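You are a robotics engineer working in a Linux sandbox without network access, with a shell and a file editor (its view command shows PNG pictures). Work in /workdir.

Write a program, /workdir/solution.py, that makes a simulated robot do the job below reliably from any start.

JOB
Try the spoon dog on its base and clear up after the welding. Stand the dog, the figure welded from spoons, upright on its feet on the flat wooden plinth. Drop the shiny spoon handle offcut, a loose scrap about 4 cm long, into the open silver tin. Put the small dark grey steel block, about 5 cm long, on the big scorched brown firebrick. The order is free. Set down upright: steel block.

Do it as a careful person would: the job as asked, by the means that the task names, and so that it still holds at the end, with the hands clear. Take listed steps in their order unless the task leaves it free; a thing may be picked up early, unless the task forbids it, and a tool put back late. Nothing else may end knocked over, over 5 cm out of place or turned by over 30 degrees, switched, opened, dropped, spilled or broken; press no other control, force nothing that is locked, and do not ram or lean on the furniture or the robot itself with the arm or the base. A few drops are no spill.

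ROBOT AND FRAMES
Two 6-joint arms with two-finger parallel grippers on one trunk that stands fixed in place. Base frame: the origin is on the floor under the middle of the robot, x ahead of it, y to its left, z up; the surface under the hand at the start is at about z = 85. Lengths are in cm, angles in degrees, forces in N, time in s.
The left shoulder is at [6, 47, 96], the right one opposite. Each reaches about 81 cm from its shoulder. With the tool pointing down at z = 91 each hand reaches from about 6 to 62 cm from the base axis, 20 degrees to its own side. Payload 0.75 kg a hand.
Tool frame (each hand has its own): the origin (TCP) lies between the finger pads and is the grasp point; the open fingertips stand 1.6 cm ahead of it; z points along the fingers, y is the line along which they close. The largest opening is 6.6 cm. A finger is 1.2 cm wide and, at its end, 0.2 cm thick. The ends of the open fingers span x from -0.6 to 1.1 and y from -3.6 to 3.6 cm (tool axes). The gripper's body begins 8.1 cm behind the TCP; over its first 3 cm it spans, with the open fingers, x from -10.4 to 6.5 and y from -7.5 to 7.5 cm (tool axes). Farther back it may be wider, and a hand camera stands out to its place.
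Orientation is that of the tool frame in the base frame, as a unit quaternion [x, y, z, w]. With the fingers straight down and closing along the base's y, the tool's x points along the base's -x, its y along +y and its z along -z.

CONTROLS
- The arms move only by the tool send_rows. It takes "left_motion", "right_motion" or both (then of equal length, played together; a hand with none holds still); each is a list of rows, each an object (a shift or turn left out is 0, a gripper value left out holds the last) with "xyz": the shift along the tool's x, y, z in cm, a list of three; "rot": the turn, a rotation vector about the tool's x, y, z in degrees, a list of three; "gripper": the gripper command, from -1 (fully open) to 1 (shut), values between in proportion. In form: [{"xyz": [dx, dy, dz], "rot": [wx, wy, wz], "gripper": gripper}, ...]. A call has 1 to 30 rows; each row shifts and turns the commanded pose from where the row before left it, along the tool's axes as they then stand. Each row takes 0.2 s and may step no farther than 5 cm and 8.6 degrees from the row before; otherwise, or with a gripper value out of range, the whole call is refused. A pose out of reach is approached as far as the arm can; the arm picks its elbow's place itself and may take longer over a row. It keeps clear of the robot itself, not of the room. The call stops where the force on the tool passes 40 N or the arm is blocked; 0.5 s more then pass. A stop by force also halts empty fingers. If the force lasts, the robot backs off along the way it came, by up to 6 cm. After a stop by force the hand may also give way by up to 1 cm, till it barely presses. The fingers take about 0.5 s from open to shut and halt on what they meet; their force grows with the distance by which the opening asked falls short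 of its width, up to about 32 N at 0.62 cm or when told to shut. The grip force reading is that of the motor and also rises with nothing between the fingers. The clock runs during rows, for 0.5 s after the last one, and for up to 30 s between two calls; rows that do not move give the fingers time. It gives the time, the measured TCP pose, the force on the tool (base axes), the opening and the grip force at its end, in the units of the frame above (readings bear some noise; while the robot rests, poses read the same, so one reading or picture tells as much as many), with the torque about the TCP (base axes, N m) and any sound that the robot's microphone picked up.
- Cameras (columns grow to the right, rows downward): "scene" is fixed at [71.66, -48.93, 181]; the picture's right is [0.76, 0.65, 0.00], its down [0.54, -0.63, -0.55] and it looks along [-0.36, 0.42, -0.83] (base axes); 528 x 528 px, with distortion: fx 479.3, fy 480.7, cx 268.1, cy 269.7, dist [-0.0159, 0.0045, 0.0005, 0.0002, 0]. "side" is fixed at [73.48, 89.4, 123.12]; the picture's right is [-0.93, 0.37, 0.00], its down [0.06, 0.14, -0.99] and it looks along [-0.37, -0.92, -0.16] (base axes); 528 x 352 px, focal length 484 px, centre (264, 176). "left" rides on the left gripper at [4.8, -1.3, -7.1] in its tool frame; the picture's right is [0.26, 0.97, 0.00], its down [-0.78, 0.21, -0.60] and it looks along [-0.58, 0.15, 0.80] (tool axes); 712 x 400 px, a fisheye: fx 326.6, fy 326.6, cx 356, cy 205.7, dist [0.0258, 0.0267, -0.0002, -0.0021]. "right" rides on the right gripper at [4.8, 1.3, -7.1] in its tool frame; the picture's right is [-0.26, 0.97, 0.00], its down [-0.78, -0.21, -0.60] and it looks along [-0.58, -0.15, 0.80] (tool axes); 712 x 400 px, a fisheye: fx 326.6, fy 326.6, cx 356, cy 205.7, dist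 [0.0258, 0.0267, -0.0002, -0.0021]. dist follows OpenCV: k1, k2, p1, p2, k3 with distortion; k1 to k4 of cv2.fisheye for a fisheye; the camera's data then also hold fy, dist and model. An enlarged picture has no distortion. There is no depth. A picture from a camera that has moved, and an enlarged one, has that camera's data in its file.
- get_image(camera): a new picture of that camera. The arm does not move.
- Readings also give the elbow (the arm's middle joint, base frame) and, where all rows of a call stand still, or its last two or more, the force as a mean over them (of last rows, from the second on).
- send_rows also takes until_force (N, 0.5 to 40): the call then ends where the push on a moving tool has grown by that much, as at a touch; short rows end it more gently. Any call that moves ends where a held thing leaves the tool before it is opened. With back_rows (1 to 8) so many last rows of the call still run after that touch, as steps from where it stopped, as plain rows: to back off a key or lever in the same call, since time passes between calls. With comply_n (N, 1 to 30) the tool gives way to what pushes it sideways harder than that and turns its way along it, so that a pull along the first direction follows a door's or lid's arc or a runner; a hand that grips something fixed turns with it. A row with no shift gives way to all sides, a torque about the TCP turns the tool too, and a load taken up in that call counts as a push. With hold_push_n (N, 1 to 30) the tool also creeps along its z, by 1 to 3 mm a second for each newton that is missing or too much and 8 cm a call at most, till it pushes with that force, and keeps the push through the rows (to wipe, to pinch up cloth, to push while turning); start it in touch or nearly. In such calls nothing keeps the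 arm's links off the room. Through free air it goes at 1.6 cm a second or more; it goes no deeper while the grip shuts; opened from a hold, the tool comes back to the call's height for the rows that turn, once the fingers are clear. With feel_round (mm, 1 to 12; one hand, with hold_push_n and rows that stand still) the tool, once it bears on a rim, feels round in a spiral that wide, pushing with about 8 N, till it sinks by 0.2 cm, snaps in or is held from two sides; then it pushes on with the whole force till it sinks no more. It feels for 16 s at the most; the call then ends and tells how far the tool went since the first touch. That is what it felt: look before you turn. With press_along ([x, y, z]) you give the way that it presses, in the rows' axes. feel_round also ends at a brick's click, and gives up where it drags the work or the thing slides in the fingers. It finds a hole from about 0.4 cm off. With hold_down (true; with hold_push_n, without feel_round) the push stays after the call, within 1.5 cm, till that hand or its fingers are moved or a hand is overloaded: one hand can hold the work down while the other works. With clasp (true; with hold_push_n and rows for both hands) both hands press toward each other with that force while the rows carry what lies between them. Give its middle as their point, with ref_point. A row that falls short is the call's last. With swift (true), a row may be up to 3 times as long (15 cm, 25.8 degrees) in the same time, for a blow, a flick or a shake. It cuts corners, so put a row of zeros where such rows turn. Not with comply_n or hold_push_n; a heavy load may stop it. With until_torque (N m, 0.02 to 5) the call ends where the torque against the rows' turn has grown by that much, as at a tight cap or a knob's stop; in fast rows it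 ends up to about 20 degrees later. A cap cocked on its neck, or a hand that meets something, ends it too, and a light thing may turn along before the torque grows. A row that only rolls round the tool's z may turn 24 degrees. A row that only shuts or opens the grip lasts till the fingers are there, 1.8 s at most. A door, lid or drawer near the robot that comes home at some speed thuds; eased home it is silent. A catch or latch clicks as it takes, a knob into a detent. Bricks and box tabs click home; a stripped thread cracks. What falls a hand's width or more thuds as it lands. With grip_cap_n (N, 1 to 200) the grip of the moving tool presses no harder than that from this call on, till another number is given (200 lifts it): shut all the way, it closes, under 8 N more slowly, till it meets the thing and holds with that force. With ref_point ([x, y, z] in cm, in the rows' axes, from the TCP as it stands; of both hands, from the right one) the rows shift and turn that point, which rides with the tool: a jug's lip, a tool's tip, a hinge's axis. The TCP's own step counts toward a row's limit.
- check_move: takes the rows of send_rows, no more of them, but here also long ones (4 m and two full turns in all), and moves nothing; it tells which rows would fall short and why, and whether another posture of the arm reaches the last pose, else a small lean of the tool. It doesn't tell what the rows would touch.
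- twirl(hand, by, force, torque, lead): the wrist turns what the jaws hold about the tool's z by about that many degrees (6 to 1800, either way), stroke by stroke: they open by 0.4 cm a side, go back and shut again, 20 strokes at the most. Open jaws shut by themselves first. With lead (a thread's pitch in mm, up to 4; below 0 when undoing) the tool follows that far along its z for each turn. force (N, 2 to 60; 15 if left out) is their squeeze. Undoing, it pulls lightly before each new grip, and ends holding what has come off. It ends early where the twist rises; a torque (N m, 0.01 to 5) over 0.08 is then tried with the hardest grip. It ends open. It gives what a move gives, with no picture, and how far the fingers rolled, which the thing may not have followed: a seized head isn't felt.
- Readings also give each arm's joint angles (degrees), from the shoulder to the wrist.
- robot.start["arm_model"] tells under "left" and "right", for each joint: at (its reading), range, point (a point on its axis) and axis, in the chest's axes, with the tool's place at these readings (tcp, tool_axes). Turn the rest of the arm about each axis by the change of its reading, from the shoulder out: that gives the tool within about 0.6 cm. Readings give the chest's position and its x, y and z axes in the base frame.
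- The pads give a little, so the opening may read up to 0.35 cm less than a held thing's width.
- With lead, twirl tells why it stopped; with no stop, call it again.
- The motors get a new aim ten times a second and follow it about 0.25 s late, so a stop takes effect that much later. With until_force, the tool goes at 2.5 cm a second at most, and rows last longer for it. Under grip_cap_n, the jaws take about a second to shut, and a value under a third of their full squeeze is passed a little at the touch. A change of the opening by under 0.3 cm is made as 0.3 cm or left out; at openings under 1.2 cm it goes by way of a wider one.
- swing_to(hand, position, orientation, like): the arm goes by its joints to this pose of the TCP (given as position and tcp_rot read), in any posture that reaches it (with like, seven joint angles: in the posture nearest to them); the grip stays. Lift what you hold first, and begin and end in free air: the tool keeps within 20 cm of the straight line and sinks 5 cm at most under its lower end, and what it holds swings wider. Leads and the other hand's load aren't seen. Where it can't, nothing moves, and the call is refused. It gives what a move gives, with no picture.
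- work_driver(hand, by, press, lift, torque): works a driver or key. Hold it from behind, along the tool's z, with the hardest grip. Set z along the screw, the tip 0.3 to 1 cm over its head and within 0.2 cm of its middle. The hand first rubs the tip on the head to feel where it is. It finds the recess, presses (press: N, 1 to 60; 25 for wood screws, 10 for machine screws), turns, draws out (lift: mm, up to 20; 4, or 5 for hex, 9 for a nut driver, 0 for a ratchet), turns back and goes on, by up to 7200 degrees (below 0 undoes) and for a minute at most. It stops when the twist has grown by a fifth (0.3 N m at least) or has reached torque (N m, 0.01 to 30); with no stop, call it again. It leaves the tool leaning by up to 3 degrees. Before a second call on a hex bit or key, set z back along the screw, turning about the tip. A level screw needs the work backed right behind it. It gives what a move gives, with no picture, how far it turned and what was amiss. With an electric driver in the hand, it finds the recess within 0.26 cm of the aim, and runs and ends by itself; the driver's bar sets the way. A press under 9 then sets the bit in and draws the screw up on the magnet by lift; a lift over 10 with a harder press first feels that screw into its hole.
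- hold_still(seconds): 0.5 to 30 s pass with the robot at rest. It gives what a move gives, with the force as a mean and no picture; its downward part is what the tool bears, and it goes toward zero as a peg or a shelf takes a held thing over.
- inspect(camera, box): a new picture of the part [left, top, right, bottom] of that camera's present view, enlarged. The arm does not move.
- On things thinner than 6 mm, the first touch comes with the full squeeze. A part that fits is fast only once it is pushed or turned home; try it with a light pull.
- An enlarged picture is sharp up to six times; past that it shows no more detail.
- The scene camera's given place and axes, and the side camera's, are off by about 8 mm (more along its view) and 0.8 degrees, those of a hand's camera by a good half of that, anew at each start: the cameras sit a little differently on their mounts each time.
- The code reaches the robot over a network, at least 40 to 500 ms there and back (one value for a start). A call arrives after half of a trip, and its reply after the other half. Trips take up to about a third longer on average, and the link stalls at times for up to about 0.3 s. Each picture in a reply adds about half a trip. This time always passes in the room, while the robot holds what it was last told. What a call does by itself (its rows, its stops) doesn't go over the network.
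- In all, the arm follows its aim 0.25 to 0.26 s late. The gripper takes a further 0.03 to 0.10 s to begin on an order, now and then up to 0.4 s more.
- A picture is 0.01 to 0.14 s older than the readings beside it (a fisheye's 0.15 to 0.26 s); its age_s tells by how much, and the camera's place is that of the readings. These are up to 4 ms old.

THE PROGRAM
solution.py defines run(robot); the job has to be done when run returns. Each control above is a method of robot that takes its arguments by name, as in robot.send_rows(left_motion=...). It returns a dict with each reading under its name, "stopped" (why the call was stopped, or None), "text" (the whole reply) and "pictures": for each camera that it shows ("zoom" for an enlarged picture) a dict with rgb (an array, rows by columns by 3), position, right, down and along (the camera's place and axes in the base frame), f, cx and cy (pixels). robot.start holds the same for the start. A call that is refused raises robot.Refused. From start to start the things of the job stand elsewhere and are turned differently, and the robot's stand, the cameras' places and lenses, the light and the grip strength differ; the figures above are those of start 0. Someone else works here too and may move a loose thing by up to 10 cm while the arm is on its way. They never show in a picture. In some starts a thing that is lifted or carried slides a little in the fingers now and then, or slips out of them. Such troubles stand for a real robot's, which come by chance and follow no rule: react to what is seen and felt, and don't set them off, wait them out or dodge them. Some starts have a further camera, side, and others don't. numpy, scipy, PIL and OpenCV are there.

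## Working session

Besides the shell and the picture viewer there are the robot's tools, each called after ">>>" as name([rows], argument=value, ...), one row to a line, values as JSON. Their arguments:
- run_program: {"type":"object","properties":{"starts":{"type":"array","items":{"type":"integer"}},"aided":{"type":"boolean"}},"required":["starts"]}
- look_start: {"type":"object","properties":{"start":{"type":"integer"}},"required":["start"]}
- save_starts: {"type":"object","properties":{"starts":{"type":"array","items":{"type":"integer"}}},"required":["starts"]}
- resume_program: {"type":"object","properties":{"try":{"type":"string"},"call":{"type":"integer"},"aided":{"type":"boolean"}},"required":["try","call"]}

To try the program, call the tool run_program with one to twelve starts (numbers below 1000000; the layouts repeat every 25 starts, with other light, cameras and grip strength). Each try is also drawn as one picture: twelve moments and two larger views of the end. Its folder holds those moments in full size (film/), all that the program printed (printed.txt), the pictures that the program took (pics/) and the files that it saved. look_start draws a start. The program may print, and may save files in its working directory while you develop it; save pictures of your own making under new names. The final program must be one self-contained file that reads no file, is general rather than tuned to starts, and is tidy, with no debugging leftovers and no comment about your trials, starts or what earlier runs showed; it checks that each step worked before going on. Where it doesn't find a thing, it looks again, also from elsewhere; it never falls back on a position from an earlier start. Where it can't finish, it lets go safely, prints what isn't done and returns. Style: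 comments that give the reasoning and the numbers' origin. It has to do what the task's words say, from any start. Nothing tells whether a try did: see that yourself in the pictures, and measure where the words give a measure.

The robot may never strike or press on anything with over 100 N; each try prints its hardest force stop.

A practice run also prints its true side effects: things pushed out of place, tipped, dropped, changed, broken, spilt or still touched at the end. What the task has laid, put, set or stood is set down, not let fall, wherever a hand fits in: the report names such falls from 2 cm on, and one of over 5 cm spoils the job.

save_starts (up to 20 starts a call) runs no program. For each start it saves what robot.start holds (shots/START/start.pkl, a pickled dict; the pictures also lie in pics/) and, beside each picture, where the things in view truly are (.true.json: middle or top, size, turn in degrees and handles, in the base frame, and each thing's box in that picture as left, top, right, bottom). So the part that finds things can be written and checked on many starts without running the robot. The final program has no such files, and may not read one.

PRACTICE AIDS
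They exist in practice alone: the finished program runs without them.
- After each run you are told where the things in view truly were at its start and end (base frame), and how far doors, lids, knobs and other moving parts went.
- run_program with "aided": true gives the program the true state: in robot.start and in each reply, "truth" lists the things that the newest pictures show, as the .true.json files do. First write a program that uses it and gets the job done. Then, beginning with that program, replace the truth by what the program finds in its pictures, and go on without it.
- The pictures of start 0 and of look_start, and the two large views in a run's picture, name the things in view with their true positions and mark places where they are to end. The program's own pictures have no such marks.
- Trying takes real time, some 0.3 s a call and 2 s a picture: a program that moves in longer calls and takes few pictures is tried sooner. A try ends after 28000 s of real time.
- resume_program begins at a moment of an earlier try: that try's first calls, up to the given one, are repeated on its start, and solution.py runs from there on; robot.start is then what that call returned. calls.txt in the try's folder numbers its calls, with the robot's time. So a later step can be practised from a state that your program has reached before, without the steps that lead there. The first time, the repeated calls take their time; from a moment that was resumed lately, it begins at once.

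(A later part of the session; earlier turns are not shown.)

```bash
cd /workdir && cat src/a_geometry.py src/b_shapes.py
```

```text
"""Stand the spoon dog on its plinth, put the steel block on the firebrick, drop the offcut into the tin.

Things are found by matching their known outlines with the edges in the pictures. The arms'
readings are too rough for a dog whose back is 8 mm wide, so each hand picture is matched with
a map of the bench's stains, which tells where the hand really is. A planner picks the order,
the arm, the hold and the place for each thing. Every step is checked, by sight or by the
fingers' gap, and what has been moved, has slid or has fallen is sought and planned for anew.
"""

import copy
from collections import namedtuple
from functools import partial
from itertools import permutations, product

import cv2
import numpy as np
from scipy.sparse import csr_matrix
from scipy.sparse.csgraph import dijkstra
from scipy.spatial import ConvexHull, cKDTree
from scipy.spatial.transform import Rotation


# ------------------------------------------------------------------ geometry
# Lengths are in cm. A pose is a 4 x 4 matrix. A "twist" is a small shift and a
# small turn (rotation vector, radians) along the base's axes.

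X, Y, Z = np.eye(3)


def unit(v):
    return v / np.linalg.norm(v, axis=-1, keepdims=True).clip(1e-9)


def turn(axis, degrees):
    return cv2.Rodrigues(np.radians(degrees) * np.asarray(axis, float))[0]


def pose(position=(0, 0, 0), axes=np.eye(3)):
    T = np.eye(4)
    T[:3, :3], T[:3, 3] = axes, position
    return T


def shifted(T, shift):
    return pose(T[:3, 3] + shift, T[:3, :3])


def apply(T, points):
    return np.asarray(points, float) @ T[:3, :3].T + T[:3, 3]


def inverse(T):
    return np.linalg.inv(T)


def heading(T):
    """Degrees from the base's x to the pose's x, seen from above."""
    return np.degrees(np.arctan2(T[1, 0], T[0, 0]))


def lean(T):
    """Degrees by which the pose's z is off the vertical."""
    return np.degrees(np.arccos(min(T[2, 2], 1)))


def twisted(T, twist):
    """The pose T, turned about its own origin and shifted."""
    return pose(T[:3, 3] + twist[:3], cv2.Rodrigues(np.array(twist[3:], float))[0] @ T[:3, :3])


def twist_between(A, B):
    """The twist that takes pose A to pose B."""
    return np.r_[B[:3, 3] - A[:3, 3], Rotation.from_matrix(B[:3, :3] @ A[:3, :3].T).as_rotvec()]


def apart(A, B):
    """Distance (cm) and angle (degrees) between two poses."""
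    twist = twist_between(A, B)
    return np.linalg.norm(twist[:3]), np.degrees(np.linalg.norm(twist[3:]))


def line(A, B, step=1.0, degrees=3.0):
    """Poses along the straight way from A (left out) to B."""
    distance, angle = apart(A, B)
    count = int(max(1, np.ceil(distance / step), np.ceil(angle / degrees)))
    twist = twist_between(A, B)
    return [twisted(A, twist * (k + 1) / count) for k in range(count)]


class View:
    """A picture and its camera; frame is the camera's pose (right, down, along)."""

    def __init__(self, picture):
        self.rgb = np.ascontiguousarray(picture["rgb"])
        u, _, vt = np.linalg.svd(np.column_stack([picture[k] for k in ("right", "down", "along")]))
        self.frame = pose(picture["position"], u @ vt)
        self.focal = np.array([picture["f"], picture.get("fy", picture["f"])], float)
        self.centre = np.array([picture["cx"], picture["cy"]], float)
        self.lens = picture.get("model")
        self.dist = np.array(picture.get("dist", np.zeros(5)), float)
        # The tone has two channels, brightness and warmth (red over blue). In logarithms a
        # contrast is the same in light and in shade; the 30 keeps the grain of the blacks
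        # from counting. Warmth is faint and grainy, so it is doubled and smoothed more.
        logs = np.log(self.rgb.astype(np.float32) + 30)
        self.tone = np.dstack([cv2.GaussianBlur(logs.mean(2), (0, 0), 0.7),
                               cv2.GaussianBlur(2 * (logs[..., 0] - logs[..., 2]), (0, 0), 1.3)])
        self.open = np.ones(self.rgb.shape[:2], np.uint8)  # 0 where the robot hides the room
        self.shrunk = {}

    @property
    def eye(self):
        return self.frame[:3, 3]

    def at(self, frame):
        """The same picture, taken from a corrected place."""
        other = copy.copy(self)
        other.frame = frame
        return other

    def without(self, hulls, margin=2):
        """The same picture, with convex bodies (each a set of points) counted as unseen."""
        other = copy.copy(self)
        hidden = np.zeros_like(self.open)
        for points in hulls:
            cv2.fillConvexPoly(hidden, cv2.convexHull(self.project(points).astype(np.int32)), 1)
        other.open = self.open & (1 - cv2.dilate(hidden, np.ones((2 * margin + 1,) * 2)))
        return other

    def project(self, points):
        q = (np.asarray(points, float) - self.eye) @ self.frame[:3, :3]
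        k = self.dist  # OpenCV's lens models, held in check far outside the picture
        if self.lens == "fisheye":
            r = np.hypot(q[..., 0], q[..., 1]) + 1e-9
            angle = np.arctan2(r, q[..., 2])
            a2 = np.minimum(angle, 1.5) ** 2
            xy = q[..., :2] * (angle * (1 + a2 * (k[0] + a2 * (k[1] + a2 * (k[2] + a2 * k[3])))) / r)[..., None]
        else:
            xy = q[..., :2] / np.maximum(q[..., 2:], 1e-3)
            if self.lens == "radial":
                x, y = xy[..., 0], xy[..., 1]
                r2 = np.minimum(x * x + y * y, 1.5)
                gain = 1 + r2 * (k[0] + r2 * (k[1] + r2 * k[4]))
                xy = np.stack([x * gain + 2 * k[2] * x * y + k[3] * (r2 + 2 * x * x),
                               y * gain + 2 * k[3] * x * y + k[2] * (r2 + 2 * y * y)], -1)
        return (xy * self.focal + self.centre).clip(-1e4, 1e4)

    def sample(self, image, uv):
        """Values of a picture-sized array at the pixels uv (0 outside the picture)."""
        flat = uv.reshape(-1, uv.shape[-2], 2).astype(np.float32)
        values = cv2.remap(image, flat[..., 0], flat[..., 1], cv2.INTER_LINEAR)
        return values.reshape(uv.shape[:-1] + image.shape[2:])

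    def shows(self, uv):
        """Whether the pixels lie in the picture, off its blurred border, and are not hidden."""
        height, width = self.open.shape
        within = (uv > 4).all(-1) & (uv[..., 0] < width - 5) & (uv[..., 1] < height - 5)
        return within & (self.sample(self.open, uv) > 0)


# -------------------------------------------------------------------- shapes
# Shapes and sizes were measured in enlarged pictures; where a thing stands is always
# looked up anew. A shape's frame has its origin under its middle, x along its length.
# An edge is a row of nine numbers: a point, its direction, and a face's normal (the
# edge shows where that face does; zero for an edge that shows from everywhere).

BENCH, PLATE_TOP = 85.0, 87.0  # the welding plate is 2 cm thick


def outline(corners, step, closed=False, facing=(0, 0, 0)):
    """Edges about step apart along a chain of points."""
    P = np.asarray(corners, float)
    P = np.vstack([P, P[:1]]) if closed else P
    run = np.r_[0, np.cumsum(np.linalg.norm(np.diff(P, axis=0), axis=1))]
    count = max(1, int(round(run[-1] / step)))
    at = (np.arange(count) + 0.5) * run[-1] / count
    i = np.searchsorted(run, at) - 1
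    along = unit(P[i + 1] - P[i])
    return np.hstack([P[i] + along * (at - run[i])[:, None], along, np.tile(facing, (count, 1))])


def oval(heel, tip, across, egg=0.0):
    """The rim of a spoon's bowl, which narrows toward the tip; with egg = 0 an ellipse."""
    heel, tip, a = np.array(heel), np.array(tip), np.linspace(0, 2 * np.pi, 72, endpoint=False)
    width = np.sin(a) * (1 - egg * np.cos(a))
    return (heel + tip) / 2 + np.outer(np.cos(a), tip - heel) / 2 + np.outer(width, across)


def ring(x, y, z, radius):
    return oval((x - radius, y, z), (x + radius, y, z), (0, radius, 0))


def strip(nodes, step):
    """Both edges of a flat handle given by nodes (x, y, z, half width along y)."""
    nodes = np.array(nodes, float)
    return np.vstack([outline(nodes[:, :3] + side * nodes[:, 3:] * Y, step) for side in (-1, 1)])


def mirrored(edges):
    return np.vstack([edges, edges * np.tile([1, -1, 1], edges.shape[1] // 3)])


def rectangle(length, width):
    return np.array([(-1, -1), (1, -1), (1, 1), (-1, 1)]) * [length / 2, width / 2]


def prism(corners, height, step):
    """The edges of a slab with these corners (anticlockwise)."""
    foot = np.c_[corners, np.zeros(len(corners))]
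    edges = []
    for a, b in zip(foot, np.roll(foot, -1, 0)):
        out = unit(np.cross(b - a, Z))
        edges += [outline([a + height * Z, b + height * Z], step), outline([a, b], step, facing=out)]
        edges += [outline([c, c + height * Z], 2 * step, facing=out) for c in (a, b)]
    return np.vstack(edges)


def depth_in(corners, points):
    """How far inside the corners' convex hull the points lie, seen from above."""
    hull = cv2.convexHull(np.asarray(corners)[:, :2].astype(np.float32))[:, 0]
    inward = unit(np.roll(hull, -1, 0) - hull)[:, ::-1] * [-1, 1]
    return (np.asarray(points)[..., :2] @ inward.T - (hull * inward).sum(1)).min(-1)


def filled(corners, z, step):
    """Points all over a convex polygon."""
    P = np.asarray(corners, float)[:, :2]
    grid = np.stack(np.meshgrid(*[np.arange(a + step / 2, b, step) for a, b in zip(P.min(0), P.max(0))]), -1)
    inner = grid.reshape(-1, 2)[depth_in(P, grid.reshape(-1, 2)) > 0]
    return np.c_[inner, np.full(len(inner), z)]


def border(corners, z, margin, step):
    """Points round a polygon, margin outside it (inside it for a negative margin)."""
    edges = outline(np.c_[corners, np.full(len(corners), z)], step, closed=True)
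    return edges[:, :3] + margin * np.cross(edges[:, 3:6], Z)


def carried(T, edges):
    """The edges of a shape that has the pose T."""
    return np.hstack([apply(T, edges[:, :3]), edges[:, 3:6] @ T[:3, :3].T, edges[:, 6:] @ T[:3, :3].T])


# A way to lie: the thing's pose in the level frame of its look. Hooked, it hangs in a bolt hole.
Rest = namedtuple("Rest", "frame look hooked", defaults=[False])
# A quality in which a thing differs from what is round it, by how much, from which height
# up, and what that counts in a score beside the edges' 1.
Cue = namedtuple("Cue", "quality contrast lowest weight", defaults=[0, 0.7])


class Shape:
    """What a thing looks like and what room it takes.

    parts: convex sets of points that together make up the thing.
    cell: the grid of the search. headings: the range in which to seek.
    enough: the score from which a match is believed, between those of true and false matches.
    """

    def __init__(self, name, edges, parts, cell, headings, enough, cue=None):
        self.name, self.edges, self.parts = name, edges, parts
        self.cell, self.headings, self.enough, self.cue = cell, headings, enough, cue
        self.rests = [Rest(np.eye(4), self)]
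        corners = np.vstack(parts)
        self.soles = corners[corners[:, 2] < 0.25]
        self.radius, self.height = np.hypot(*corners[:, :2].T).max(), corners[:, 2].max()
        self.footprint = cv2.convexHull(corners[:, :2].astype(np.float32))[:, 0].astype(float)
        self.body = np.vstack([edges[:, :3]] + [filled(p, p[:, 2].max(), 1.0) for p in parts])
        self.middle, self.small = self.body.mean(0), self.radius < 4
        outermost = corners[ConvexHull(corners, qhull_options="QJ").vertices]  # thinned out, for speed
        self.outermost = outermost[np.unique(np.round(outermost / (self.radius / 6)), axis=0, return_index=True)[1]]
        # Any long edge in the room matches one side of a small thing, but it runs on past the ends.
        length, width = self.footprint.max(0)
        self.beyond = [outline([(end * (length + 0.5), y, z), (end * (length + 2.5), y, z)], 0.3)
                       for end in (-1, 1) for y in np.linspace(-width, width, 5) for z in (0, self.height)
                       if self.small]

    def may_lie(self, down, look=None, sunk=0.0):
        """Add the rest in which this direction of the thing points down, sunk so deep into a hole."""
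        down = unit(np.array(down, float))
        axes = turn(unit(np.cross(down, -Z)), np.degrees(np.arccos(-down[2])))
        corners = np.vstack(self.parts) @ axes.T
        level = corners[:, 2].min() + sunk

        def shown(points):  # one sees some 4 mm down into a hole
            return points[(points[:, :3] @ axes.T)[:, 2] > level - 0.4]

        corners = shown(np.vstack(self.parts)) @ axes.T
        frame = pose(-np.r_[(corners.min(0) + corners.max(0))[:2] / 2, level], axes)
        parts = [apply(frame, shown(part)).clip((-np.inf, -np.inf, 0)) for part in self.parts]
        look = look or Shape(self.name, carried(frame, shown(self.edges)), parts, self.cell, self.headings,
                             self.enough, None if sunk else self.cue)  # a hole's rim would spoil the cue
        self.rests.append(Rest(frame, look, sunk > 0))

    def rest(self, T, flat=False):
        """The rest that is nearest to the pose T; with flat, of those that need no hole."""
        return max(self.rests, key=lambda rest: rest.frame[2, :3] @ T[2, :3] - 2 * (flat and rest.hooked))

    def resting(self, T, floor):
        """The pose under T in which the thing would lie on a floor at this height."""
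        frame = self.rest(T, flat=True).frame
        level = T @ inverse(frame)
        return pose(np.r_[level[:2, 3], floor], turn(Z, heading(level))) @ frame


def slab(name, corners, height, cell, headings, enough, cue):
    solid = np.vstack([np.c_[corners, np.full(len(corners), z)] for z in (0, height)])
    shape = Shape(name, prism(corners, height, 2.5 * cell), [solid], cell, headings, enough, cue)
    shape.body = np.vstack([shape.body, border(corners, height, 0, 0.3)])  # so close that no finger's edge fits between
    return shape


def dome(rim, bulge):
    """A spoon's bowl, as a part."""
    return np.vstack([rim[::4], (rim[::4] + rim.mean(0)) / 2 + bulge])


def lengths(nodes):
    """The straight lengths of a handle, as parts."""
    ends = [np.array([(x, y - w, z), (x, y + w, z)]) for x, y, z, w in nodes]
    return [np.vstack(pair) for pair in zip(ends, ends[1:])]


# The dog stands on the rims of two spoon bowls; head and ears are three more.
FOOT = oval((-8.6, 3.0, 0), (-1.79, 3.22, 0), (0.27, 2.04, 0), 0.16)
HEAD = oval((4.89, 0, 11.74), (12.13, 0, 11.14), (0, 2.13, 0), 0.17)
EAR = oval((5.83, 1.28, 12.35), (5.21, 2.53, 16.75), (0.07, 1.36, -0.38), 0.23)
LEG = [(-8.76, 2.65, 0.44, 0.28), (-10.12, 2.41, 2.31, 0.15), (-7.37, 1.61, 7.96, 0.67),
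       (-8.76, 1.17, 10.72, 0.81), (-9.39, 1.01, 12.04, 0.42)]
BACK = [(-8.75, 0, 10.59, 0.38), (-7.67, 0, 10.58, 0.67), (-3.07, 0, 10.11, 0.42),
        (2.46, 0, 9.43, 0.24), (3.74, 0, 10.23, 0.29), (4.76, 0, 11.77, 0.28)]
TAIL = [(-9.62, 0, 10.71, 0.13), (-10.96, 0, 12.46, 0.2), (-11.69, 0, 14.43, 0.49),
        (-11.93, 0, 16.63, 0.84), (-12.04, 0, 18.24, 0.54)]
DOG = Shape("spoon dog",
            np.vstack([mirrored(np.vstack([outline(FOOT, 0.6, True), outline(EAR, 0.6, True), strip(LEG, 0.6)])),
                       outline(HEAD, 0.6, True), strip(BACK, 0.6), strip(TAIL, 0.6)]),
            [part * [1, side, 1] for part in [dome(FOOT, 0.9 * Z), dome(EAR, -0.6 * X)] + lengths(LEG)
             for side in (-1, 1)] + [dome(HEAD, 0.9 * Z)] + lengths(BACK) + lengths(TAIL),
            cell=0.25, headings=(0, 360), enough=0.33)

# The offcut is an arch on its two ends. It glints all over, with plain metal round it.
ARCH = [(-2.18, 0, 0.03, 0.24), (-1.3, 0, 0.66, 0.53), (-0.3, 0, 0.99, 0.57), (1, 0, 0.68, 0.5), (2.1, 0, 0.2, 0.34)]
OFFCUT = Shape("offcut",
               np.vstack([strip(ARCH, 0.22)] + [outline([(x, -w, z), (x, w, z)], 0.22) for x, _, z, w in ARCH[::4]]),
               [np.vstack(lengths(ARCH))], cell=0.12, headings=(0, 360), enough=0.5, cue=Cue("busy", 0.4))

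# Darkness leads to the block but does not prove it: its top shines, and behind the plate all is dark.
BLOCK = slab("steel block", rectangle(5, 2), 2.4, 0.15, (0, 180), 0.44, Cue("dark", 0.5, weight=0))
PLINTH = slab("plinth", rectangle(26, 13), 2.5, 0.35, (0, 180), 0.72, Cue("warm", 0.8))
BRICK = slab("firebrick", [(-12.24, -1.97), (7.56, -9.42), (12.86, 4.5), (-0.27, 9.54)], 2.87,
             0.35, (0, 360), 0.4, Cue("warm", 0.25, 2.8))
# Its broken side has jags that stand 3.5 mm proud of that outline.
BRICK.body = np.vstack([BRICK.body, outline([(-0.51, 9.79, 2.87), (-12.48, -1.72, 2.87)], 0.3)[:, :3]])

# How things lie after a fall: the faces of their hulls that are stable under their weight.
for way_down in ((0.62, 0, -0.78), (-0.1, 0.98, 0.17), (-0.1, -0.98, 0.17)):  # on its nose or a side
    DOG.may_lie(way_down)
for way_down in ((0.23, 0, 0.97), (0, 0.98, -0.2)):  # upside down or on edge
    OFFCUT.may_lie(way_down)
for way_down in ((0.47, 0, -0.88), (-0.47, 0, -0.88)):  # or hooked by its crown, with one end down a hole
    OFFCUT.may_lie(way_down, sunk=1.8)
BLOCK.may_lie(Y, slab(BLOCK.name, rectangle(5, 2.4), 2, BLOCK.cell, BLOCK.headings, BLOCK.enough, BLOCK.cue))

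TIN_RADIUS, TIN_HEIGHT = 5.0, 11.5
TIN = Shape("tin", outline(ring(0, 0, TIN_HEIGHT, TIN_RADIUS - 0.1), 0.6, True),
            [np.vstack([ring(0, 0, z, TIN_RADIUS)[::3] for z in (0, TIN_HEIGHT)])],
            cell=0.25, headings=(0, 1), enough=0.55)

# The plate's frame lies in its top. It has eight bolt holes and lies about square to the robot.
PLATE_CORNERS = rectangle(30.9, 57.4)
HOLES = [(x, y) for x in (-13.95, 13.8) for y in (-23.33, -8.0, 6.5, 20.6)]
PLATE = Shape("welding plate",
              np.vstack([outline(ring(x, y, 0, 0.8), 0.45, True) for x, y in HOLES]
                        + [prism(PLATE_CORNERS, 2, 1.3) - [0, 0, 2, 0, 0, 0, 0, 0, 0]]),
              [np.c_[PLATE_CORNERS, np.zeros(4)]], cell=0.25, headings=(-20, 20), enough=0.35)


def finger_edges(gap):
    """The fingers' outline as a hand camera sees it: tip, inner and outer edge (tool frame)."""
    one = np.vstack([outline([(0.88, 0, 1.62), (-0.08, 0, 1.62)], 0.14),
                     outline([(-0.08, 0, 1.62), (-1.76, 0.46, -3)], 0.2),
                     outline([(0.88, 0.2, 1.62), (1.6, 1.75, -2)], 0.17)])
    one[:, 1] += gap / 2
    return mirrored(one)


def finger_parts(gap):
    """Each finger as two convex parts, a wedge and the knuckle on its camera side."""
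    wedge = [(x, y, 1.62) for x in (-0.08, 0.88) for y in (0, 0.2)]
    wedge += [(x, y, -7) for x in (-3.2, 2.6) for y in (0.85, 3.9)]
    knuckle = np.vstack([oval((1.0, y, -5.4), (3.45, y, -5.4), (0, 0, 1.25))[::6] for y in (0.65, 2.8)])
    knuckle = np.vstack([knuckle, [(1.9, 0.55, -3.6), (1.9, 2.6, -3.6)]])
    return [(part + gap / 2 * Y) * [1, side, 1] for part in (np.array(wedge), knuckle) for side in (-1, 1)]
```

```bash
cd /workdir && cat src/c_vision.py && sed -n 140,400p src/d_arm.py
```

```text
# -------------------------------------------------------------------- vision


def faces(view, edges):
    """Which edges belong to a face that is turned toward the camera."""
    return ((view.eye - edges[:, :3]) * edges[:, 6:]).sum(1) >= 0


def fit_edges(scene, guess, spread, reach, finest=0.06):
    """Adjust the numbers x until the model edges lie on edges in the pictures.

    scene(x) gives pairs of a view and edges. The edge strength is sampled across each
    model edge, up to reach cm away, and a narrowing window picks what counts, so that
    glints and shadows pull little. spread says how far x may be from the guess.
    """
    guess, spread = np.asarray(guess, float), np.asarray(spread, float)
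    x = guess.copy()
    for span in np.geomspace(reach, max(4 * finest, reach / 4), 3):
        across = np.linspace(-span, span, 41 if span < 0.6 else 61)
        nudged = [scene(x + 1e-3 * e) for e in np.eye(len(x))]
        slopes, strengths = [], []
        for k, (view, edges) in enumerate(scene(x)):
            uv = view.project(edges[:, :3])
            along = unit(view.project(edges[:, :3] + 0.01 * edges[:, 3:6]) - uv)
            normal = along[:, ::-1] * [-1, 1]
            per_cm = view.focal[0] / np.linalg.norm(edges[:, :3] - view.eye, axis=1)
            slopes.append(np.stack([((n[k][0].project(n[k][1][:, :3]) - uv) * normal).sum(1) / per_cm / 1e-3
                                    for n in nudged], 1))
            spots = uv[:, None] + normal[:, None] * (across * per_cm[:, None])[..., None]
            step = sum(view.sample(view.tone, spots + (a * along + normal)[:, None])
                       - view.sample(view.tone, spots + (a * along - normal)[:, None]) for a in (-2, 0, 2))
            step = np.linalg.norm(step, axis=-1) / 3
            # A step of 0.12 (12 %) stands clear of grain and mottle; more adds little.
            strength = step ** 2 / (step ** 2 + 0.12 ** 2) * np.sqrt(step + 0.05)
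            strengths.append(strength * view.shows(spots) * faces(view, edges)[:, None])
        J, strength, change = np.vstack(slopes), np.vstack(strengths), np.zeros(len(x))
        for width in np.geomspace(span / 2, max(finest, span / 8), 12):
            window = np.exp(-0.5 * ((across - (J @ change)[:, None]) / width) ** 2)
            pull = window * strength
            support = pull.sum(1) / window.sum(1).clip(1e-6)
            aim = (pull * across).sum(1) / pull.sum(1).clip(1e-9)
            weight = support / (support + 0.03) / (2 * width) ** 2
            change = np.linalg.solve(J.T @ (J * weight[:, None]) + np.diag(spread ** -2.0),
                                     J.T @ (weight * aim) + (guess - x) / spread ** 2)
        x = x + change
    return x


def edge_field(tone, faint=0.12):
    """Edge strength (0 to 1) as a complex number at twice the angle of the edge's normal."""
    slope = cv2.Sobel(tone, cv2.CV_32F, 1, 0, scale=0.25) + 1j * cv2.Sobel(tone, cv2.CV_32F, 0, 1, scale=0.25)
    square = (slope * slope).sum(2)
    return (square / (np.abs(square) + faint ** 2)).astype(np.complex64)


def quality(name, tone):
    """How dark, how warm or how busy with edges a picture is at each pixel."""
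    if name == "dark":
        return -tone[..., 0]
    if name == "warm":
        return np.ascontiguousarray(tone[..., 1])
    return cv2.GaussianBlur(np.abs(edge_field(tone, 0.25)), (0, 0), 1.5)


def search(shape, views, floor, spots, count):
    """The likeliest poses of a shape that stands at height floor, on one of the spots.

    The pictures are redrawn as seen from straight above at each height at which the
    shape has level edges; there every place and heading can be scored by shifting.
    The spots are points 1 cm apart.
    """
    cell, low = shape.cell, spots[:, :2].min(0) - 0.5
    pad = int((shape.radius + 3) / cell)
    size = ((spots[:, :2].max(0) + 0.5 - low) / cell).astype(int) + 1
    xs, ys = (low[k] + cell * np.arange(-pad, size[k] + pad) for k in (0, 1))
    grid = np.stack(np.broadcast_arrays(xs, ys[:, None], floor), -1)

    near = cKDTree(spots[:, :2]).query(grid[..., :2], p=np.inf, distance_upper_bound=0.6)[0] < 1

    def from_above(z, measure):
        total, weight = 0, np.zeros(grid.shape[:2], np.float32)
        for view in views:
            uv = view.project(grid + z * Z)
            shown = cv2.erode(view.shows(uv).astype(np.uint8), np.ones((3, 3))) > 0
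            if shown.any():
                values = measure(view.sample(view.tone, uv))
                if not np.iscomplexobj(values):  # each camera has its own brightness and cast
                    values = values - np.median(values[shown & near] if (shown & near).any() else values[shown])
                total, weight = total + values * shown, weight + shown
        return total / np.maximum(weight, 1)

    def gathered(fields, points):
        total = np.zeros(size[::-1], np.float32)
        for field, (i, j) in zip(fields, np.round(points[:, :2] / cell).astype(int) + pad):
            total += field[j:j + size[1], i:i + size[0]]
        return total / len(points)

    # One map for each height and each of eight directions tells how well an edge would fit there.
    edges = shape.edges[np.abs(shape.edges[:, 5]) < 0.65]  # those within 40 degrees of level
    levels = np.round(edges[:, 2] / (2.5 * cell))
    responses = {}
    for level in set(levels):
        field = from_above(edges[levels == level, 2].mean(), edge_field)
        responses[level] = [cv2.GaussianBlur(-(field * np.exp(-1j * k * np.pi / 4)).real.astype(np.float32),
                                             (0, 0), 0.8) for k in range(8)]
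    if shape.cue:
        name, contrast, lowest, _ = shape.cue
        # A solid covers its own footprint at every height; beside it, one height shows past it.
        cover = np.tanh(np.minimum(*(from_above(z, lambda tone: quality(name, tone))
                                     for z in (lowest, shape.height))) / contrast)
        inner, outer = (border(shape.footprint, 0, k * cell, 6 * cell) for k in (-3, 4))

    best, best_turn = np.full(size[::-1], -1.0), np.zeros(size[::-1])
    sight = views[-1].eye - spots.mean(0)
    for angle in np.arange(*shape.headings, np.degrees(2 * cell / shape.radius)):
        T = pose(axes=turn(Z, angle))
        E = carried(T, edges)
        shown = E[:, 6:] @ sight >= 0
        ways = np.round(np.arctan2(E[:, 4], E[:, 3]) * 8 / np.pi).astype(int) % 8
        score = gathered([responses[level][k] for level, k in zip(levels[shown], ways[shown])], E[shown])
        if shape.cue:
            score += 0.7 * (gathered([cover] * len(inner), apply(T, inner))
                            - gathered([cover] * len(outer), apply(T, outer)))
        if shape.small:  # a long edge matches as well one length farther along, either way
            along = np.round(2 * shape.radius / cell * T[1::-1, 0]).astype(int)
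            score -= np.minimum(np.roll(score, along, (0, 1)), np.roll(score, -along, (0, 1))).clip(0)
        best_turn[score > best] = angle
        best = np.maximum(best, score)
    best[~near[pad:-pad, pad:-pad]] = -2
    found = []
    for _ in range(count):
        j, i = np.unravel_index(best.argmax(), best.shape)
        found.append(pose((low[0] + i * cell, low[1] + j * cell, floor), turn(Z, best_turn[j, i])))
        # The next has to lie elsewhere. The brick's long sides match again only 2 cm (6 cells) along.
        cv2.circle(best, (int(i), int(j)), 4 if shape is BRICK else 8, -2.0, -1)
    return found


def score(shape, views, T):
    """How well the pictures show the shape at the pose T: about 0 for not at all, 1 at best."""
    edges, total, seen = carried(T, shape.edges), 0.0, 0.0
    for view in views:
        uv = view.project(edges[:, :3])
        shown = view.shows(uv) & faces(view, edges)
        if shown.sum() < 5:
            continue
        # The picture is judged at about the coarseness of the shape's own grid.
        per_cell = shape.cell * view.focal[0] / np.linalg.norm(T[:3, 3] - view.eye)
        shrink = 2 ** min(0, np.round(3 * np.log2(1.5 / per_cell)) / 3)
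        if shrink not in view.shrunk:
            tone = cv2.resize(view.tone, None, fx=shrink, fy=shrink, interpolation=cv2.INTER_AREA)
            view.shrunk[shrink] = tone, edge_field(tone)[..., None].view(np.float32)
        tone, field = view.shrunk[shrink]

        def agreement(E):
            at = view.project(E[..., :3])
            along = unit(view.project(E[..., :3] + 0.01 * E[..., 3:6]) - at) @ [1, 1j]
            return -(view.sample(field, (at + 0.5) * shrink - 0.5) @ [1, 1j] * along.conj() ** 2).real

        value = agreement(edges)[shown].mean()
        if shape.cue:  # compare a rim just inside the outline with one just outside
            name, contrast, lowest, weight = shape.cue
            corners = shape.parts[0][shape.parts[0][:, 2] >= lowest]
            hull = cv2.convexHull(view.project(apply(T, corners)).astype(np.float32))[:, 0]
            rims = [border(hull, 0, k * per_cell, 2 * per_cell)[:, :2] for k in (-2, 5)]
            rims = [rim[view.shows(rim)] for rim in rims]
            if all(len(rim) for rim in rims):
                on, off = (view.sample(quality(name, tone), (rim + 0.5) * shrink - 0.5) for rim in rims)
                value = (value + weight * np.tanh(2 * (on[:, None] - off) / contrast).mean()) / (1 + weight)
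        if shape.small:  # an edge that runs on past the ends, by more than stains do (0.3), counts against it
            runs = np.array([carried(T, run) for run in shape.beyond])
            ends = (agreement(runs) * view.shows(view.project(runs[..., :3]))).mean(1).reshape(2, -1).max(1)
            value -= 0.5 * (ends - 0.3).clip(0).mean()
        share = shown.sum() / faces(view, edges).sum()
        total, seen = total + value * share, seen + share
    return total / max(seen, 0.7)  # what is mostly hidden cannot score in full


def settle(shape, views, T, spread=(1, 1, 0.03, 1e-3, 1e-3, 0.2), reach=None):
    """The pose near T that fits the pictures best; by default the thing stays level."""
    x = fit_edges(lambda x: [(view, carried(twisted(T, x), shape.edges)) for view in views],
                  np.zeros(6), spread, reach or 3 * shape.cell)
    return twisted(T, x)


def fit_plate(views):
    """The plate's best score, the change of the camera's pose that it takes, and the plate's pose."""
    anywhere = filled(rectangle(45, 120) + [42, 0], PLATE_TOP, 1.0)
    plinth = search(PLINTH, views, PLATE_TOP, anywhere, 1)[0]
    clear = [view.without([apply(plinth, PLINTH.parts[0])]) for view in views]
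    # The holes repeat along the plate; that it carries the plinth tells which is which.
    spots = anywhere[depth_in(PLATE_CORNERS + plinth[:2, 3], anywhere) > 1.5]
    holes = PLATE.edges[np.hypot(*(np.abs(PLATE.edges[:, None, :2] - HOLES)).T).min(0) < 0.9]
    # A camera that sits 2 cm higher or lower than it is said to sees the plate 1.2 cm shorter or longer.
    guesses = [(rise, shifted(T, rise * Z)) for rise in (0, -2, 2)
               for T in search(PLATE, clear, PLATE_TOP - rise, spots, 4)]
    matches = []
    for rise, guess in guesses:
        def corrected(x):
            change = twisted(guess, np.r_[0, 0, x[:3], 0]) @ inverse(guess)
            return change, twisted(guess, np.r_[x[3:5], 0, 0, 0, x[5]])

        def scene(x, edges):
            change, plate = corrected(x)
            return [(view.at(change @ view.frame), carried(plate, edges)) for view in clear]

        spread = [1.5, 0.015, 0.015, 2, 2, 0.05]  # the camera's height and lean; the plate's place and heading
        x = np.r_[rise, np.zeros(5)]
        x = fit_edges(lambda x: scene(x, np.vstack([holes, PLATE.edges[::3]])), x, spread, 1.2, 0.15)
        x = fit_edges(lambda x: scene(x, np.vstack([holes, PLATE.edges[::6]])), x, spread, 0.5)
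        change, plate = corrected(x)
        matches.append((score(PLATE, [view.at(change @ view.frame) for view in clear], plate), change, plate))
    return max(matches, key=lambda match: match[0])


def locate_by(shape, T, view, mount, tool, doubt):
    """The tool's true pose and its covariance, from a shape that stands at T; or None."""
    edges, root = carried(T, shape.edges), np.linalg.cholesky(doubt)

    def camera(x):
        return view.at(twisted(tool, root @ x) @ mount)

    def merit(x):  # x counts in standard deviations; of two like fits the nearer one wins
        return score(shape, [camera(x)], T) - 0.003 * x @ x

    def fitted(x, reach):
        return fit_edges(lambda x: [(camera(x), edges)], x, np.ones(6), reach)

    guesses = sorted(np.random.default_rng(0).normal(size=(400, 6)), key=merit)[-8:] + [np.zeros(6)]
    x = fitted(max((fitted(guess, 1.0) for guess in guesses), key=merit), 0.5)
    if score(shape, [camera(x)], T) < 0.7 * shape.enough:
        return None
    return twisted(tool, root @ x), np.diag([0.15] * 3 + [0.02] * 3) ** 2  # as well as T itself is known


class Bench:
    """The welding plate and the bench round it, as a map of their stains and scratches.

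    The fixed camera draws the map. Matching a hand picture with it tells where that
    hand really is, which the motors' readings do only to a centimetre and some degrees.
    """

    CELL = 0.1

    def __init__(self, plate):
        self.plate = plate
        self.corners = apply(plate, PLATE.parts[0])
        self.rear = self.corners[:, 0].min() - 0.5  # the bench ends just behind the plate
        self.low = np.array([self.rear, plate[1, 3] - 55])
        xs, ys = (self.low[k] + np.arange(0, extent, self.CELL) for k, extent in enumerate((62, 110)))
        self.grid = np.stack(np.broadcast_arrays(xs, ys[:, None], 0.0), -1)
        self.grid[..., 2] = self.height(self.grid)
        self.marks = self.known = None

    def height(self, points):
        return np.where(depth_in(self.corners, points) > 0, PLATE_TOP, BENCH)

    def hooks(self, spots, rest):
        """Poses of a hooked rest all round those holes that lie among the spots."""
        holes = apply(self.plate, np.c_[HOLES, np.zeros(len(HOLES))])
        out = pose(1.2 * np.sign(rest.frame[2, 0]) * X)  # from the hole to the middle of what shows
        return [pose(hole, turn(Z, angle)) @ out for hole in holes for angle in range(0, 360, 15)
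                if (np.linalg.norm(spots - hole, axis=1) < 1.5).any()]

    def texture(self, view, grid):
        """Marks between 1 and 6 mm in size as seen from above, and where they are seen."""
        uv = view.project(grid)
        shown = view.shows(uv).astype(np.float32)
        grey = view.sample(view.tone, uv)[..., 0] * shown
        fine, coarse = (cv2.GaussianBlur(grey, (0, 0), s) / cv2.GaussianBlur(shown, (0, 0), s).clip(1e-3)
                        for s in (0.8, 6))
        return np.tanh((fine - coarse) / 0.12) * shown, shown

    def draw(self, views):
        marks, shown = np.sum([self.texture(view, self.grid) for view in views], 0)
        self.marks, self.known = marks / shown.clip(1), shown.clip(0, 1)

    def matches(self, view, half, reach):
        """Points of the map, the pixels at which the view shows them, and how alike they look."""
        h, r = int(half / self.CELL), int(reach / self.CELL)
        foot = ((view.eye[:2] - self.low) / self.CELL).astype(int)
        span = int(min(1.6 * (view.eye[2] - PLATE_TOP) + 8, 45) / self.CELL)  # beyond, the view is too flat
        window = tuple(slice(max(0, c - span), max(1, c + span)) for c in foot[::-1])
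        grid, marks, known = self.grid[window], self.marks[window], self.known[window]
        seen, shown = (np.pad(a, r) for a in self.texture(view, grid))
        seen += np.random.default_rng(0).normal(0, 0.01, seen.shape).astype(np.float32)  # no flat patch may match
        found = []
        for i in range(h, marks.shape[0] - h, h):
            for j in range(h, marks.shape[1] - h, h):
                patch = np.s_[i - h:i + h + 1, j - h:j + h + 1]
                area = np.s_[i - h:i + h + 2 * r + 1, j - h:j + h + 2 * r + 1]
                if known[patch].mean() < 0.75 or shown[area].mean() < 0.5:
                    continue
                m = cv2.matchTemplate(seen[area], marks[patch], cv2.TM_CCOEFF_NORMED)
                _, top, _, (u, v) = cv2.minMaxLoc(m)
                if top > 0.35 and 0 < u < 2 * r and 0 < v < 2 * r:  # a parabola puts the peak between cells
                    shift = [at - r + (b - a) / (4 * top - 2 * a - 2 * b + 1e-9)
                             for at, a, b in ((u, m[v, u - 1], m[v, u + 1]), (v, m[v - 1, u], m[v + 1, u]))]
                    found.append(np.r_[grid[i, j], grid[i, j] + np.r_[shift, 0] * self.CELL, top])
        found = np.array(found).reshape(-1, 7)
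        return found[:, :3], view.project(found[:, 3:6]), found[:, 6]

    def locate(self, view, mount, tool, doubt):
        """The tool's true pose and its covariance, from a guess with covariance doubt; or None."""
        def camera(x):
            return view.at(twisted(tool, x) @ mount)

        x, prior, dice = np.zeros(6), np.linalg.inv(doubt), np.random.default_rng(0)
        # From coarse to fine; at first as wide as four times the doubt, at the bench 25 cm away.
        wide = np.clip(4 * np.sqrt(doubt[0, 0] + doubt[1, 1] + 25 ** 2 * np.trace(doubt[3:, 3:])), 2, 7)
        for half, reach, slack in ((2.0, wide, 0.4), (1.6, 1.5, 0.2), (1.3, 0.6, 0.1)):
            points, pixels, alike = self.matches(camera(x), half, reach)
            if len(points) < 8:
                return None
            per_cm = view.focal[0] / np.linalg.norm(points - camera(x).eye, axis=1, keepdims=True)

            def misses(x):
                miss = (camera(x).project(points) - pixels) / per_cm
                return miss, np.stack([((camera(x + 1e-4 * e).project(points) - pixels) / per_cm - miss) / 1e-4
                                       for e in np.eye(6)], -1)

            if reach == wide:  # many matches are wrong at first: try threes, keep the one most agree with
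                miss, J = misses(x)
                trials = []
                for _ in range(500):
                    three = dice.choice(len(points), 3, replace=False, p=alike ** 3 / (alike ** 3).sum())
                    A = J[three].reshape(6, 6) / 0.25
                    trials.append(np.linalg.solve(A.T @ A + prior, -A.T @ miss[three].ravel() / 0.25))
                x = max(trials, key=lambda d: alike @ np.exp(-((miss + J @ d) ** 2).sum(1) / (2 * slack ** 2))
                        - 0.1 * d @ prior @ d)
            for _ in range(8):
                miss, J = misses(x)
                weight = (alike / (1 + (miss ** 2).sum(1) / slack ** 2) / slack) ** 2
                H = np.einsum("n,nai,naj->ij", weight, J, J) + prior
                x = x - np.linalg.solve(H, np.einsum("n,nai,na->i", weight, J, miss) + prior @ x)
        agreeing = (np.linalg.norm(miss, axis=1) < 1.5 * slack).sum()  # by chance, few come within 1.5 mm
        self.debug = agreeing, len(points)
        return (twisted(tool, x), np.linalg.inv(H)) if agreeing >= max(12, 0.4 * len(points)) else None

    def aim(self, q):
        """The pose to order so that the joints, moving their present ways, stop at the angles q."""
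        reach = np.hypot(*(forward(self.shoulder, q)[1][3] - self.shoulder)[:2])
        return forward(self.shoulder, q + self.ways * (self.STICK + reach * self.STICK_MORE) - reach * self.SAG)[0]

    def steps(self, order):
        """The rows that take the ordered pose on to a new one, within a row's 5 cm and 8.6 degrees."""
        rows = []
        for step in line(self.order, order, 4.9, 8.4):
            twist, self.order = twist_between(np.eye(4), inverse(self.order) @ step), step
            rows.append({"xyz": twist[:3].tolist(), "rot": np.degrees(twist[3:]).tolist()})
        return rows

    def follow(self, poses, pace=3.0):
        """Move through the poses at pace cm a row. False if the arm was stopped.

        Rows are steps of the ordered pose. In free air that is ahead of the tool by what the
        joints stick and sag; while the tool bears on something it has to be remembered.
        """
        read, rows = self.bearing if self.bearing is not None else self.read, []
        q = joint_angles(self.shoulder, read)
        self.order, self.bearing = self.aim(q), None
        for T in poses:
            for read in line(read, self.reading_for(T), pace, min(7.0, 2.5 * pace)):
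                q, before = joint_angles(self.shoulder, read).clip(self.LOWEST - 6, self.HIGHEST + 6), q
                self.ways = np.clip(self.ways + (q - before) / 0.04, -1, 1)
                rows += self.steps(self.aim(q))
        return self.send(rows)

    def move(self, T, within=0.3, pace=2.0, tries=4):
        """Go straight to T, and on by what friction in the joints leaves over."""
        for _ in range(tries):
            if not self.follow([T], pace):
                return False
            distance, angle = apart(self.tool, T)
            if distance < within and angle < 8 * within:
                break
        return True

    def press(self, T, force):
        """Go to T, and sink on from there until the tool bears on something with that force.

        Friction swamps the force readings, but the soft joints are a spring: 14 N a cm at
        45 cm from the shoulder, stiffer nearer in. So the force shows as staying behind.
        """
        depth = max(0.3, force / 14 * (np.hypot(*(T[:3, 3] - self.foot)[:2]) / 45) ** 2)
        for _ in range(3):
            self.follow([shifted(T, -depth * Z)], 0.15)
            self.bearing = self.reading_for(shifted(T, -depth * Z))
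            short = self.tool[2, 3] - T[2, 3]
            if short > -0.25 * depth:
                break
            T = shifted(T, short * Z)

    def relax(self):
        """Stop pressing: order the pose that the tool has. Friction then keeps the joints still."""
        self.ways, self.bearing = np.zeros(6), None
        self.send(self.steps(self.aim(joint_angles(self.shoulder, self.read))))

    def open_to(self, gap):
        self.send([{"gripper": float(np.clip(1 - 2 * gap / FULL_GAP, -1, 1))}, {}])

    def shut(self):
        """Shut in one go, for orders in small steps leave the grip slack. False if a stop halted the fingers."""
        return self.send([{"gripper": 1}, {}])

    @property
    def holding(self):
        """Empty fingers shut to 0; the thinnest thing, the dog's back, leaves 0.2 cm."""
        return self.gap > 0.1 and self.squeeze > 8

    def look(self, bench):
        """A hand picture, placed in the room."""
        view = View(self.robot.get_image(camera=self.side)["pictures"][self.side]).at(self.mount)
        view = view.without(finger_parts(self.gap), margin=5)
        rows, columns = np.indices(view.open.shape)
        view.open[np.hypot(columns - view.centre[0], rows - view.centre[1]) > 365] = 0  # the lens's dark corners
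        return self.place(view, bench.locate)

    def place(self, view, locate):
        """Put a hand picture where locate finds that it was taken, and learn the arm's error from that."""
        twist, doubt, _ = self.error(self.read)
        tool = twisted(self.read, twist)
        found = locate(view, self.mount, tool, doubt + np.diag([0.4] * 3 + [0.02] * 3) ** 2)  # plus play
        self.located = found is not None
        self.debug = tool, found
        if found:
            tool, doubt = found
            q = joint_angles(self.shoulder, self.read)
            self.measured.append((q, self.slopes(q), twist_between(self.read, tool), doubt))
            offsets = self.error(self.read)[2]
            self.foot, self.bias = self.shoulder + offsets[6:], np.degrees(offsets[:6])
        return view.at(tool @ self.mount)
```

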